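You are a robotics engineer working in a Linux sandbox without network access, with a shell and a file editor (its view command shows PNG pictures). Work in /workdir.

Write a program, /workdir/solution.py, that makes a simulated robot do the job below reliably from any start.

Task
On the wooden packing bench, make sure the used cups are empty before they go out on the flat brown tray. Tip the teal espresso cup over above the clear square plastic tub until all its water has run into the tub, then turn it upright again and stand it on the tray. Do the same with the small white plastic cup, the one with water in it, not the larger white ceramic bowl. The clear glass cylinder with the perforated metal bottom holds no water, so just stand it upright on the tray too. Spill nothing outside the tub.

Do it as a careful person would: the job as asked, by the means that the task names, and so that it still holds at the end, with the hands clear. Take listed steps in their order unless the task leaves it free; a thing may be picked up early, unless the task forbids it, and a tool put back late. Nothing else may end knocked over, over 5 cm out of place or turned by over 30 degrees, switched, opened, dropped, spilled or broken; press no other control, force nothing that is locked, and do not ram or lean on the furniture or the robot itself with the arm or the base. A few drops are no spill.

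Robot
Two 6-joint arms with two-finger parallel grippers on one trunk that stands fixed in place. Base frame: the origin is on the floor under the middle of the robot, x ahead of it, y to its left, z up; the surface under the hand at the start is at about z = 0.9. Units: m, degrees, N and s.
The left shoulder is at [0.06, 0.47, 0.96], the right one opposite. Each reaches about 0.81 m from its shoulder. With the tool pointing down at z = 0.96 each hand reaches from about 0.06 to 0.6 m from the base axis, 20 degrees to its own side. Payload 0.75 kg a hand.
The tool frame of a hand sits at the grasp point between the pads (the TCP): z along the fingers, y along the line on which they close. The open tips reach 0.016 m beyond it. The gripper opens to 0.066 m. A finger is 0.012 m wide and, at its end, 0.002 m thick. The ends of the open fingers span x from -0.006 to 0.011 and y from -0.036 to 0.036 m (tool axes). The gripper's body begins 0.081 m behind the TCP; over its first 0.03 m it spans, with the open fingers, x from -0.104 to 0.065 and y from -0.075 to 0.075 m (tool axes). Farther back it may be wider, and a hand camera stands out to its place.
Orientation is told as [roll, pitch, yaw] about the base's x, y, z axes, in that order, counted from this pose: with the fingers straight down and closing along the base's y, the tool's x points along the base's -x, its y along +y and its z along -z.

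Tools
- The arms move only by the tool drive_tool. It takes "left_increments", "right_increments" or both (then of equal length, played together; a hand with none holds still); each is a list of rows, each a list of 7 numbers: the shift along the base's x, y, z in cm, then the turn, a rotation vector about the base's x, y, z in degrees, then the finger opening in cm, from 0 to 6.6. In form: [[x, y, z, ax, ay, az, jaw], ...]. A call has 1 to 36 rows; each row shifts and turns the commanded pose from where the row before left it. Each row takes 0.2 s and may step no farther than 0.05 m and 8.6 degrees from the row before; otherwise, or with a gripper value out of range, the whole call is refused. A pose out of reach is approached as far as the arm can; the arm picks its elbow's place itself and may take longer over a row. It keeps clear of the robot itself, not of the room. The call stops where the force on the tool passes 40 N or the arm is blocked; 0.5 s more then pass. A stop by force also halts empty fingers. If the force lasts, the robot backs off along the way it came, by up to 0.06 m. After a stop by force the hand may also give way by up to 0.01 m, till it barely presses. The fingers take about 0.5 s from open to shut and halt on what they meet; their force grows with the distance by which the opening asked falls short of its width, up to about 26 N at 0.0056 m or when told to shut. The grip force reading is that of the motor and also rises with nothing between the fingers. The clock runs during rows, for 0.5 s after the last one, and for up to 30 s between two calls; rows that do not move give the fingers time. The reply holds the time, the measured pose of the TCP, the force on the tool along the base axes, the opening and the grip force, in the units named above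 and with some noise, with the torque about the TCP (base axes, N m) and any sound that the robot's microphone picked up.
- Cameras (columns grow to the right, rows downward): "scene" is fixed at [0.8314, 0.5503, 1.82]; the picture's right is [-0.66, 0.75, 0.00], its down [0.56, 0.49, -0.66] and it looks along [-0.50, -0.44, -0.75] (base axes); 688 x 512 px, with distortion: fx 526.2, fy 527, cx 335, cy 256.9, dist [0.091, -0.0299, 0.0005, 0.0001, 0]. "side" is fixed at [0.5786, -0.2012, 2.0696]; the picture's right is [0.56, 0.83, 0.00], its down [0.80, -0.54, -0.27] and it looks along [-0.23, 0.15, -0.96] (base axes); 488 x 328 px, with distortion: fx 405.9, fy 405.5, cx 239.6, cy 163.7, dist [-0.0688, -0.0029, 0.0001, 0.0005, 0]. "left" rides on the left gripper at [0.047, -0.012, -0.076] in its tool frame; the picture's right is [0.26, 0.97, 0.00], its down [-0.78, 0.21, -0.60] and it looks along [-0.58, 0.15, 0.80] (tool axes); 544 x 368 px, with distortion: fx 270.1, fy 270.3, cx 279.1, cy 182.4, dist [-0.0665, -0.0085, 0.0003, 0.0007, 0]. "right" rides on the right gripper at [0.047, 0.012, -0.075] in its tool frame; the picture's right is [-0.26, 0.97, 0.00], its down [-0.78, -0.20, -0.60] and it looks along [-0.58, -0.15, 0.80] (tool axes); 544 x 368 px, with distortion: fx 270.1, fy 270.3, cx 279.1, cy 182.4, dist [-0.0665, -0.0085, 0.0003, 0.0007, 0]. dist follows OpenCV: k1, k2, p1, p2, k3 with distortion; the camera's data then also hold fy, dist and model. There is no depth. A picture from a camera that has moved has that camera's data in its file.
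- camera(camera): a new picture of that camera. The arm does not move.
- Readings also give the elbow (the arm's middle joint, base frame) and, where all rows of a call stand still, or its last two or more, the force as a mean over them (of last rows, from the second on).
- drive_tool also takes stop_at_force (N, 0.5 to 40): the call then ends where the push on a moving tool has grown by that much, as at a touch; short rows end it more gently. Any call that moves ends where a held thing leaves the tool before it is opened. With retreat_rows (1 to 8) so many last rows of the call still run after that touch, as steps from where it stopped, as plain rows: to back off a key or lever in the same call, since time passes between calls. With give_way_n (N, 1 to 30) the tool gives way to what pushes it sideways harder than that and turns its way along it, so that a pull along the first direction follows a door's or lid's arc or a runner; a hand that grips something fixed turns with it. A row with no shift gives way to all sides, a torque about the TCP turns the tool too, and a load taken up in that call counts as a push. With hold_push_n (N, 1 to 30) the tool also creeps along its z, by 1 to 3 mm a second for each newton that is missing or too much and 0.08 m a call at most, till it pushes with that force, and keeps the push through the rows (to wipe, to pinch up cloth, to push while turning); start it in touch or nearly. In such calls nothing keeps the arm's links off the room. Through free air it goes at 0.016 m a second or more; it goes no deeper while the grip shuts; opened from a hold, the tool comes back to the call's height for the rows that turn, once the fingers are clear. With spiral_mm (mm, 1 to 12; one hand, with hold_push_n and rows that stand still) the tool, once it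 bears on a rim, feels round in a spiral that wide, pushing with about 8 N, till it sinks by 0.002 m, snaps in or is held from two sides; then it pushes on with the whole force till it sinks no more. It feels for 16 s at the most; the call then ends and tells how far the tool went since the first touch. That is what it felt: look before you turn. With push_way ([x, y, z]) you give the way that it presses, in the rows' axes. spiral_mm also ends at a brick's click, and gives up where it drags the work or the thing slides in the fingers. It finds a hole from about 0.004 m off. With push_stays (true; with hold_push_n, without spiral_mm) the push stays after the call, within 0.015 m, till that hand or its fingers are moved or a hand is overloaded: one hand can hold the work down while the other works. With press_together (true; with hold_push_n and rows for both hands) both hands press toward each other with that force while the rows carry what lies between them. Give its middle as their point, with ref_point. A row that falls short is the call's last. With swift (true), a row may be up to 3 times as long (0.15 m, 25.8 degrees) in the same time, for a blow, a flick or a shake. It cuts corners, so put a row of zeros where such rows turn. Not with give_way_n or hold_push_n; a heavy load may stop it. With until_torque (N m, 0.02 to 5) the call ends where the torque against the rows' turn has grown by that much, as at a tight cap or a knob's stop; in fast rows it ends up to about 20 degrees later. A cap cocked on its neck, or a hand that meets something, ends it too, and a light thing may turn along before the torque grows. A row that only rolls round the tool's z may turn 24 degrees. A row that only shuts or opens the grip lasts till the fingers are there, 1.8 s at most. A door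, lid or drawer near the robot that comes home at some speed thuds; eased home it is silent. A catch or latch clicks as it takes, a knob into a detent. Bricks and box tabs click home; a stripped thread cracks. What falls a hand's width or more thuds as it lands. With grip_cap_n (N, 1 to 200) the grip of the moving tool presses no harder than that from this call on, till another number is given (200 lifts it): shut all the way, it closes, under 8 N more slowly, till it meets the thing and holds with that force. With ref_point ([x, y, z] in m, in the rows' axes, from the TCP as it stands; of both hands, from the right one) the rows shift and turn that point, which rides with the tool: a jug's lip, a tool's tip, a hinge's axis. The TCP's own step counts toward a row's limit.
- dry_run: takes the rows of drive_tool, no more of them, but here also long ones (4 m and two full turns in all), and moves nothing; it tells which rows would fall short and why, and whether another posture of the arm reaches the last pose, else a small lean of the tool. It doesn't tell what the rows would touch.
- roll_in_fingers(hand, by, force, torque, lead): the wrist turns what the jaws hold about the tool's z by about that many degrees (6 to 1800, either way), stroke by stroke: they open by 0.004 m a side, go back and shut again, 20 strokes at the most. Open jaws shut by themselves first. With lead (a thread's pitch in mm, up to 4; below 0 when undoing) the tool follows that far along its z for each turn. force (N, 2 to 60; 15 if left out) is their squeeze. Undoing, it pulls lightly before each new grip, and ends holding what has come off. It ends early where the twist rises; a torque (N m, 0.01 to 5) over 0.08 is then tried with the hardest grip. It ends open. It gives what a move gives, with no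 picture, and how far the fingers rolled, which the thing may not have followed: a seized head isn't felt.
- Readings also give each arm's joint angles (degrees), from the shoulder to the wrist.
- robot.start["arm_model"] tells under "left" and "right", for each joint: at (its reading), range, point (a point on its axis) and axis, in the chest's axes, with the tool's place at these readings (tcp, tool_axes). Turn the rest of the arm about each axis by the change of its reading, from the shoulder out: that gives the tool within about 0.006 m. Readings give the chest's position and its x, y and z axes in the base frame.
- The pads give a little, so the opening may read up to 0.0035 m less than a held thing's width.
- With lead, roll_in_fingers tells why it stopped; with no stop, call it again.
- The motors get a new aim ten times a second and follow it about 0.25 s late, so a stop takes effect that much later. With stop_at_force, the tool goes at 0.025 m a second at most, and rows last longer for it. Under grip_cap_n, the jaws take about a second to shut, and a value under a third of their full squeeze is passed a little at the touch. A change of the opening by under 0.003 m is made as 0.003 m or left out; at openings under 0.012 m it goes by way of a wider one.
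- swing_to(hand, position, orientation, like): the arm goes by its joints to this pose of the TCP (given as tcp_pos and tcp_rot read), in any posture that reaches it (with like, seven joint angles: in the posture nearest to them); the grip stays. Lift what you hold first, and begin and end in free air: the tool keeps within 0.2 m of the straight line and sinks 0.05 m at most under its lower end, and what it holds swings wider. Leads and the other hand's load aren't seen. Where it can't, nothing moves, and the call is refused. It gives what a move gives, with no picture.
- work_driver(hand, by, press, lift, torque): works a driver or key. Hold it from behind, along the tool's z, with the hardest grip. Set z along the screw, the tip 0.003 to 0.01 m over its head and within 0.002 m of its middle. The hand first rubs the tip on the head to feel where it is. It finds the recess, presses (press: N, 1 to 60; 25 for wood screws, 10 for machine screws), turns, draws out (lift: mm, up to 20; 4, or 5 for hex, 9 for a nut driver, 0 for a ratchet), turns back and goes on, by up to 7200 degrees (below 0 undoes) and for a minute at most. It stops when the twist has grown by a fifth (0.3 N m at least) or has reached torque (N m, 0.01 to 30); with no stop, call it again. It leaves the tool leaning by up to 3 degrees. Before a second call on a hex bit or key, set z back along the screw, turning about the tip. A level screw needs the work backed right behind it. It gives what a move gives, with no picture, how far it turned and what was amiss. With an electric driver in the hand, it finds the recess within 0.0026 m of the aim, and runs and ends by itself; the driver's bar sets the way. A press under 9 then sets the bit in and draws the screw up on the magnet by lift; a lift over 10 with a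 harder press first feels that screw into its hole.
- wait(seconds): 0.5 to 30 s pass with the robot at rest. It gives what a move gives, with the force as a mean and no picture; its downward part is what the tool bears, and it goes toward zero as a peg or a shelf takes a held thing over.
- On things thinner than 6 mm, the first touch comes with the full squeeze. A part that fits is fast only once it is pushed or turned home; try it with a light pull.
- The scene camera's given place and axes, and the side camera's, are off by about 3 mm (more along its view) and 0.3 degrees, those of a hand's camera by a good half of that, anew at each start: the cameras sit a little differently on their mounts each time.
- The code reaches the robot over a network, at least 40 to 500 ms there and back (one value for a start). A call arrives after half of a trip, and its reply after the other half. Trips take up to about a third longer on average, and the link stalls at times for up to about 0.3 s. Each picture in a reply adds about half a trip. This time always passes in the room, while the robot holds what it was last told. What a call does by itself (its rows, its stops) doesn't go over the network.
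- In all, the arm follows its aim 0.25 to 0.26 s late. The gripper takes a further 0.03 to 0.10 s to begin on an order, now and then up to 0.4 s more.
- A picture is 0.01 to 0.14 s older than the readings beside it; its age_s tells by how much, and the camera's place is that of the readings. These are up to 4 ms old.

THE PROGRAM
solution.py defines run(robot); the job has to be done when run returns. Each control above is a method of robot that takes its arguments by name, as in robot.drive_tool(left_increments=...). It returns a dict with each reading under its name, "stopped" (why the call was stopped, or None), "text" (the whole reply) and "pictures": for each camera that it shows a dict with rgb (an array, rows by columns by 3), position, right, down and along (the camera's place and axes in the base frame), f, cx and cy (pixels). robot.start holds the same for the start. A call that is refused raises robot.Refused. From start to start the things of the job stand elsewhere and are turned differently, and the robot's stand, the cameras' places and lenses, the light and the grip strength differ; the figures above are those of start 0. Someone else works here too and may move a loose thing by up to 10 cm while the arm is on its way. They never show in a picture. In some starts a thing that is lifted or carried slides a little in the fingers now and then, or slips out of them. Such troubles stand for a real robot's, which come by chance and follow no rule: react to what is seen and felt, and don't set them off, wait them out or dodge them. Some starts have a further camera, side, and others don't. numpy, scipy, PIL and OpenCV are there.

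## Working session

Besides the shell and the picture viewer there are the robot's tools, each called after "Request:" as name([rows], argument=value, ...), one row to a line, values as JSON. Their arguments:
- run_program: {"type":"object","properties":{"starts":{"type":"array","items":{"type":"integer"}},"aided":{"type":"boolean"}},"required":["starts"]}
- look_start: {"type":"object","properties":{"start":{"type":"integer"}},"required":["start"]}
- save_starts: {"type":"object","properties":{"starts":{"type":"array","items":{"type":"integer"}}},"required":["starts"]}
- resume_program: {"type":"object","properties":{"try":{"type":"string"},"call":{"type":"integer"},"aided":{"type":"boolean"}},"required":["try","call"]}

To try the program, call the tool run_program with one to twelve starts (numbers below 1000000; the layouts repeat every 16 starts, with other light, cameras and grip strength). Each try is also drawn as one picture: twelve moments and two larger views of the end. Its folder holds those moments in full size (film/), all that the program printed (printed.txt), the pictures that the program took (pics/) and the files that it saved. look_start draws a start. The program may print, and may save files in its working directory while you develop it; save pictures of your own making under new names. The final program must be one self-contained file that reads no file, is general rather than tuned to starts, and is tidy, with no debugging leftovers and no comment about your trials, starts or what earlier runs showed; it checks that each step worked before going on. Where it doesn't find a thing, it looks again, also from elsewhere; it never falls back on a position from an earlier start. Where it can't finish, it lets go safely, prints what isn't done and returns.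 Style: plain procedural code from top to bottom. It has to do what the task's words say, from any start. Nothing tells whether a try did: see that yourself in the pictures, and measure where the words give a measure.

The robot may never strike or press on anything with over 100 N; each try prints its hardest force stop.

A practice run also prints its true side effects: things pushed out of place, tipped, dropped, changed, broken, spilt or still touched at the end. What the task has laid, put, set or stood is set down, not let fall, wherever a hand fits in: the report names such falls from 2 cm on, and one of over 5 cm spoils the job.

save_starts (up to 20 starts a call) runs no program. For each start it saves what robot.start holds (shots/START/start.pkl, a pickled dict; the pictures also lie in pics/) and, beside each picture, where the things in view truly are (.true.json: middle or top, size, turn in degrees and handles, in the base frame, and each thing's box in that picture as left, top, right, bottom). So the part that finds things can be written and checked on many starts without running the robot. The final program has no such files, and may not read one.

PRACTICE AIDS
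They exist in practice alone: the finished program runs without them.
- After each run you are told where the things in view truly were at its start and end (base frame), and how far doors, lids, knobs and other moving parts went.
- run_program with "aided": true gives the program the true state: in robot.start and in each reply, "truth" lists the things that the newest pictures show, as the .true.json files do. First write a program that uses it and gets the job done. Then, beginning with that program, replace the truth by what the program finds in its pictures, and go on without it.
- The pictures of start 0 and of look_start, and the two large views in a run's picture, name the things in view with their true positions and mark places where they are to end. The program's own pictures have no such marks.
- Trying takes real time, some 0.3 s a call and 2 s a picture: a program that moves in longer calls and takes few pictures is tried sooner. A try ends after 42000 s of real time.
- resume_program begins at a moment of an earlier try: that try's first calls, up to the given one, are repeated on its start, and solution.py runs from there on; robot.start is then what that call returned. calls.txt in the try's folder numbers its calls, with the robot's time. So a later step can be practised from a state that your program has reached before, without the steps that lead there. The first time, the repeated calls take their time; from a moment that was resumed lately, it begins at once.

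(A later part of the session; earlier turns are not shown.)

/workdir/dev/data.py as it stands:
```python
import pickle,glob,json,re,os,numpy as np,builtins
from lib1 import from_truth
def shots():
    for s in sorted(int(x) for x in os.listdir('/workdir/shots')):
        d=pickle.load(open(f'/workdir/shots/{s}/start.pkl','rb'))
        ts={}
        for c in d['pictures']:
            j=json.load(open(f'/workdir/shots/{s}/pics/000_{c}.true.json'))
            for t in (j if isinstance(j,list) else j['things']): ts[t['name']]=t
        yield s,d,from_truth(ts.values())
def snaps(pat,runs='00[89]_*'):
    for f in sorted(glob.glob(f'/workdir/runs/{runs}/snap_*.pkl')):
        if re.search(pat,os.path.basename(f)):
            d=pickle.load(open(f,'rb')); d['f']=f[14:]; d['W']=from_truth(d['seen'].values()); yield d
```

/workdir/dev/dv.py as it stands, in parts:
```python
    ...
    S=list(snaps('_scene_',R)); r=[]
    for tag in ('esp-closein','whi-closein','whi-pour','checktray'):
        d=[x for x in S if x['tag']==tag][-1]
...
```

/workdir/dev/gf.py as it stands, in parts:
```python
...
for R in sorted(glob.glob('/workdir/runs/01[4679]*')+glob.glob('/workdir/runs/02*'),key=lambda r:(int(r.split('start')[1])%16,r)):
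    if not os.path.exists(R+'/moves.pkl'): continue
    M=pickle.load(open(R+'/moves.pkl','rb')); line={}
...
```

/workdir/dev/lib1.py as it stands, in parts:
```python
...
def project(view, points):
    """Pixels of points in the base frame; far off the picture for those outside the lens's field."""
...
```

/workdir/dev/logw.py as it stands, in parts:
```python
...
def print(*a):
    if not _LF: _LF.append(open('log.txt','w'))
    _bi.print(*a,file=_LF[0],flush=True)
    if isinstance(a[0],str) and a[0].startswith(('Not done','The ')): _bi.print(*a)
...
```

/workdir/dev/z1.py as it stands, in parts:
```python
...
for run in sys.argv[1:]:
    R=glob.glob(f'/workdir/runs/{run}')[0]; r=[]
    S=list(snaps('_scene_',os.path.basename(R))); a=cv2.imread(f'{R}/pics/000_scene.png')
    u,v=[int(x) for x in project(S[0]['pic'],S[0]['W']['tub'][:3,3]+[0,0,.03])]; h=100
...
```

View /workdir/dev/m1.png

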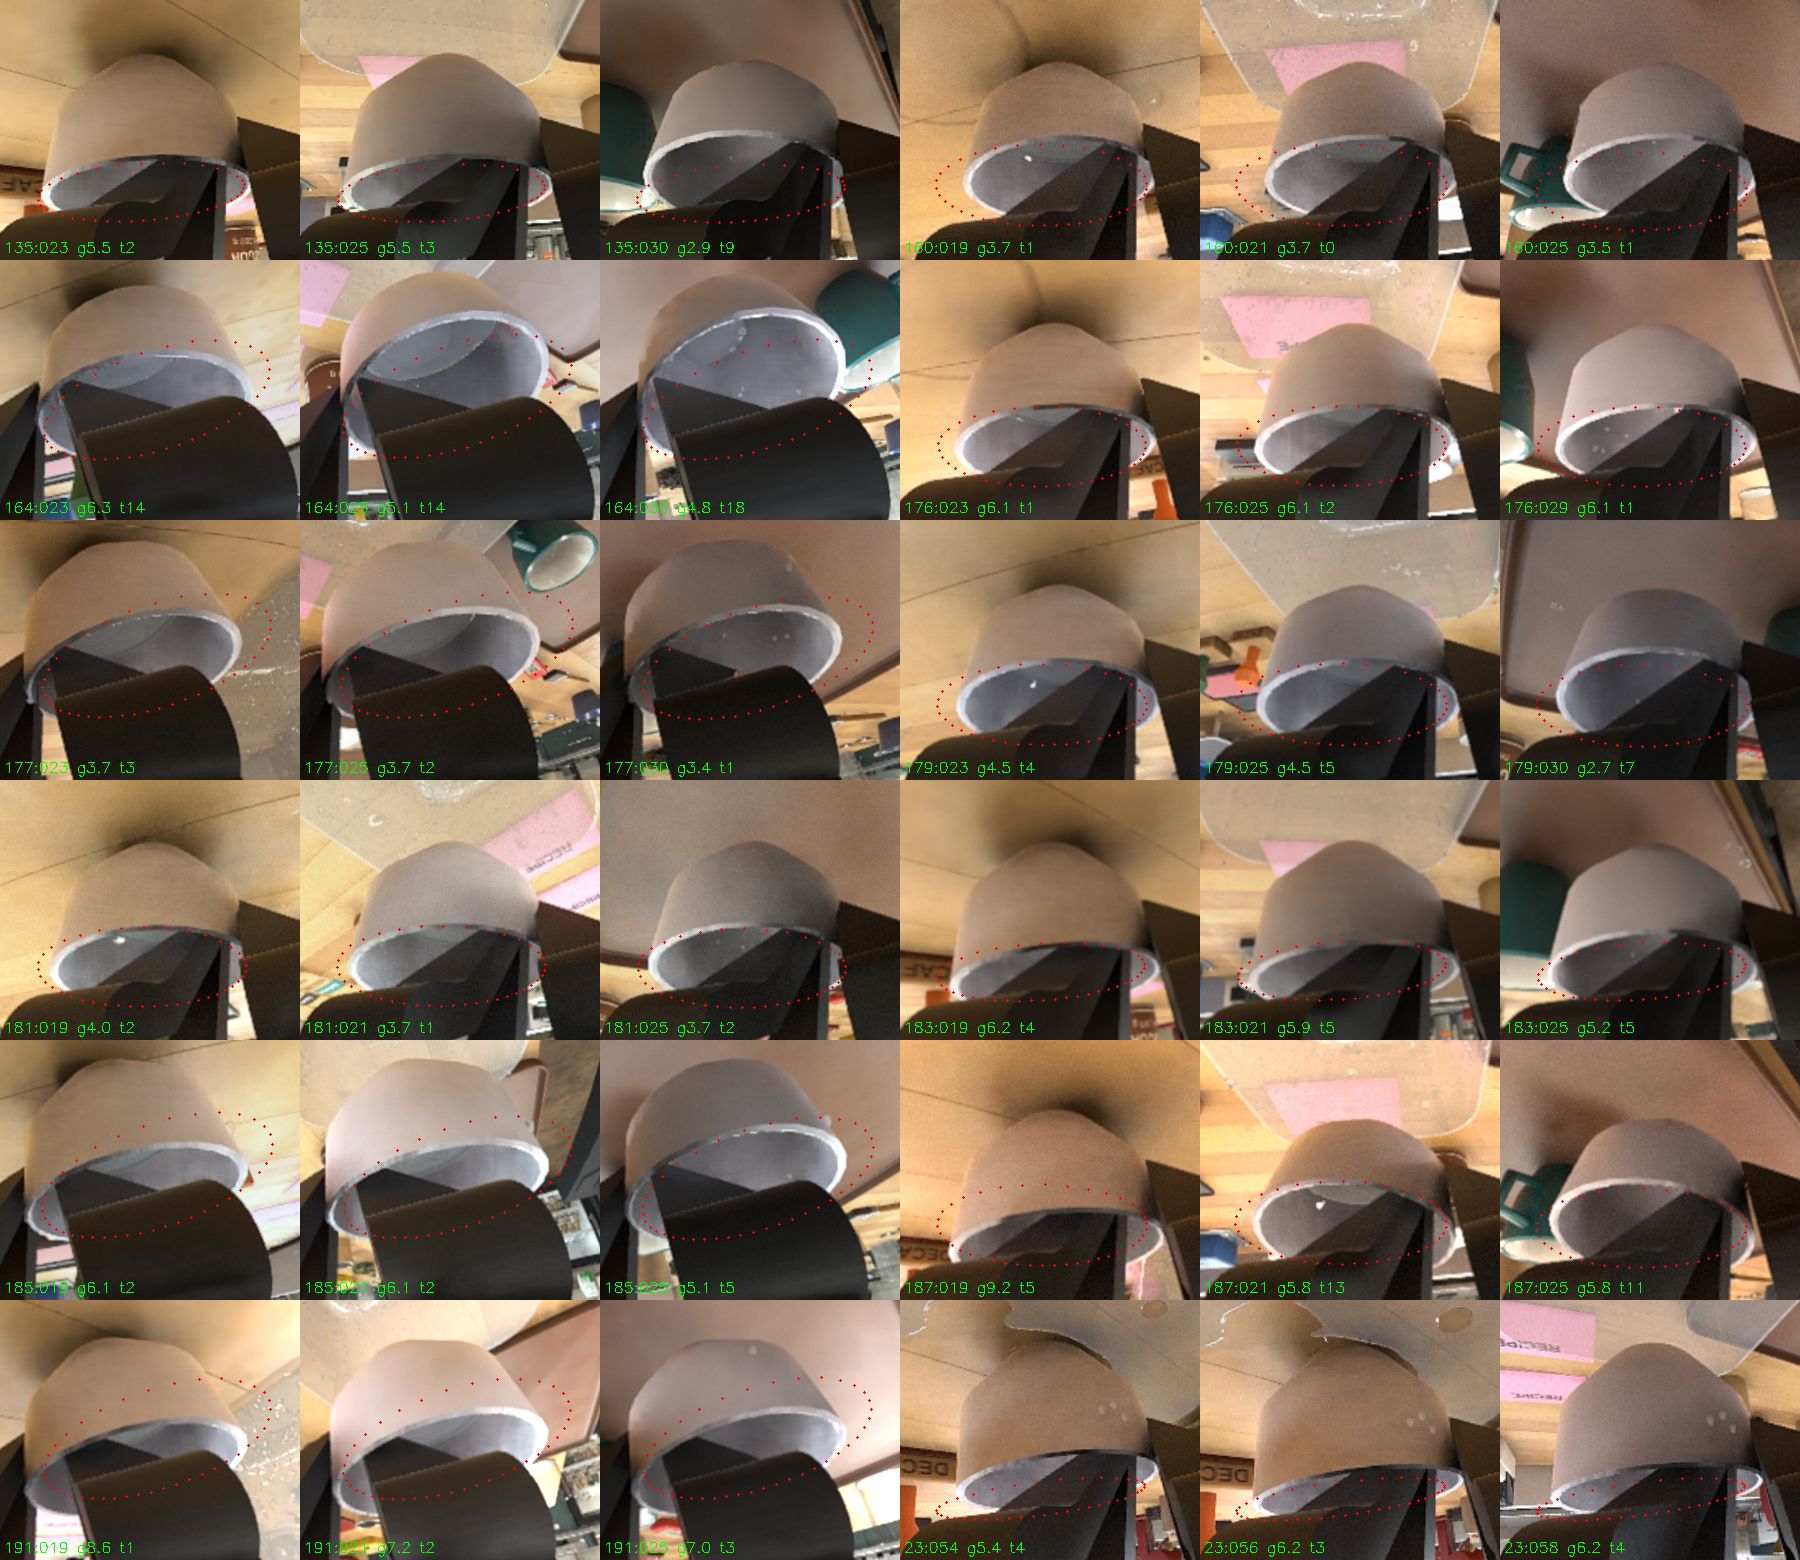

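```bash
cd /workdir/dev; cat > z2.py <<'EOF'
from data import *
from lib1 import *
import sys
rows=[]
for spec in sys.argv[1:]:
    run,ts=spec.split(':'); R=f'/workdir/runs/{run}'; r=[]
    S=list(snaps('_scene_',run)); a=cv2.imread(f'{R}/pics/000_scene.png')
    u,v=[int(x) for x in project(S[0]['pic'],S[0]['W']['tub'][:3,3]+[0,0,.03])]; h=110
    for t in map(float,ts.split(',')):
        d=min(S,key=lambda d:abs(d['r']['time_s']-t)); b=np.ascontiguousarray(d['pic']['rgb'][...,::-1])
        hp=lambda g:cv2.GaussianBlur(g,(0,0),.7)-cv2.GaussianBlur(g,(0,0),4)
        D=hp(np.log(b.astype('f4')+8).mean(-1))-hp(np.log(a.astype('f4')+8).mean(-1))
        im=cv2.cvtColor((128+D*900).clip(0,255).astype('u1'),cv2.COLOR_GRAY2BGR)
        im=cv2.resize(cv2.getRectSubPix(im,(2*h,2*h),(u,v)),(400,400),interpolation=cv2.INTER_CUBIC)
        cv2.putText(im,f"{run[9:]} {d['tag'][:14]} {d['r']['time_s']}",(4,20),0,.6,(0,255,0),2); r.append(im)
    rows.append(np.hstack(r))
cv2.imwrite('m1.png',np.vstack(rows))
EOF
python3 z2.py 022_start164:36,57,106,283 023_start164:27,37,59,87 022_start160:28,45,69,87
```

```text
(no output)
```

View /workdir/dev/m1.png

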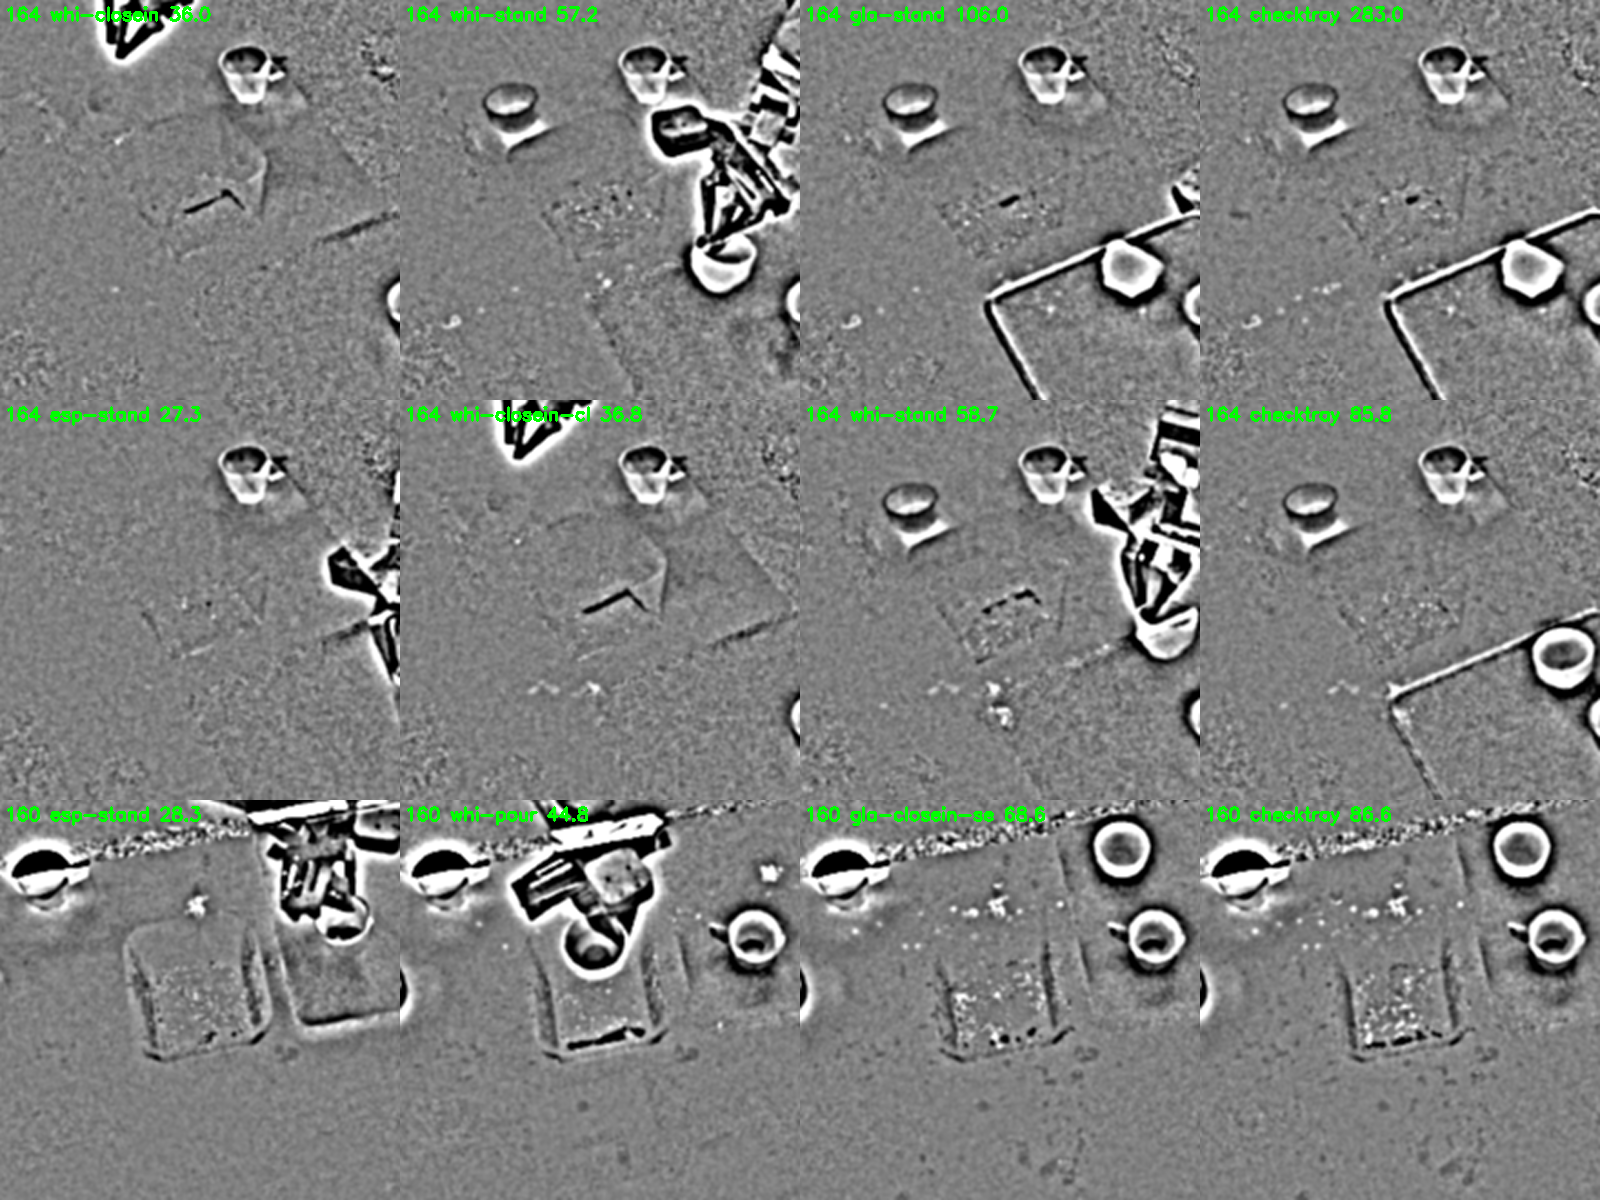

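```bash
cd /workdir/dev; cat > bp.py <<'EOF'
from data import *
import sys
out=[]
for R in sorted(glob.glob('/workdir/runs/0[12]*')):
    if not os.path.exists(R+'/moves.pkl') or R[14:17]<'014': continue
    M=pickle.load(open(R+'/moves.pkl','rb')); t={}
    for m in M:
        if m['tag'] in('esp-pour','whi-pour'): t[m['tag']]=m['r']['time_s']
    if len(t)==2: out.append((round(t['whi-pour']-t['esp-pour'],1),R[14:].replace('_start',':')))
print(' '.join(f'{n}={t}' for t,n in sorted(out)))
EOF
python3 bp.py; sed -n 1,70p ../runs/023_start164/calls.txt | cut -c1-110
```

```text
022:135=18.8 017:142=23.9 014:98=24.1 023:191=24.4 014:102=24.5 014:97=24.6 016:124=24.6 017:130=24.6 017:23=25.0 023:183=25.0 016:127=25.3 017:143=25.3 022:171=25.4 023:135=25.4 023:181=25.4 014:106=25.5 014:99=25.5 017:131=25.5 014:104=25.6 017:139=25.6 017:113=26.0 017:136=26.0 022:169=26.1 022:175=26.1 016:18=26.4 017:141=26.5 022:167=26.5 014:101=26.6 014:105=26.7 016:112=26.7 016:7=26.7 022:141=26.7 014:96=26.8 017:133=26.9 023:185=26.9 016:125=27.0 017:144=27.1 014:103=27.2 022:162=27.2 022:163=27.3 016:10=27.7 023:176=27.8 016:6=28.0 014:100=28.8 022:12=29.0 016:12=29.2 022:160=29.4 023:177=29.4 016:126=30.6 022:164=30.7 023:187=30.9 023:160=31.0 022:161=31.1 017:135=31.8 023:164=31.8 023:179=33.0 014:107=34.1 016:23=52.4 023:23=54.7
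1 4.4 s drive_tool
2 4.7 s camera
3 5.2 s camera
4 5.7 s camera
5 9.3 s drive_tool
6 9.6 s camera
7 13.0 s drive_tool
8 13.3 s camera
9 13.8 s camera
10 14.2 s camera
11 20.1 s drive_tool
12 27.3 s drive_tool
13 27.6 s camera
14 28.1 s camera
15 28.6 s camera
16 32.5 s drive_tool
17 32.9 s camera
18 36.8 s drive_tool
19 37.1 s camera
20 37.6 s camera
21 38.1 s camera
22 41.1 s drive_tool
23 41.4 s camera
24 44.6 s drive_tool
25 44.9 s camera
26 45.4 s camera
27 45.9 s camera
28 51.9 s drive_tool
29 58.7 s drive_tool
30 59.0 s camera
31 59.5 s camera
32 60.0 s camera
33 64.0 s drive_tool
34 64.3 s camera
35 67.3 s drive_tool
36 70.0 s drive_tool
37 70.3 s camera
38 73.8 s drive_tool
39 74.1 s camera
40 76.9 s drive_tool
41 77.2 s camera
42 77.7 s camera
43 78.1 s camera
44 82.3 s drive_tool
45 82.6 s camera
46 85.8 s drive_tool
47 86.1 s camera
48 86.6 s camera
```

```bash
cd /workdir/dev; python3 ih.py gla; cp m1.png m2.png; python3 ih.py esp
```

```text
(no output)
```

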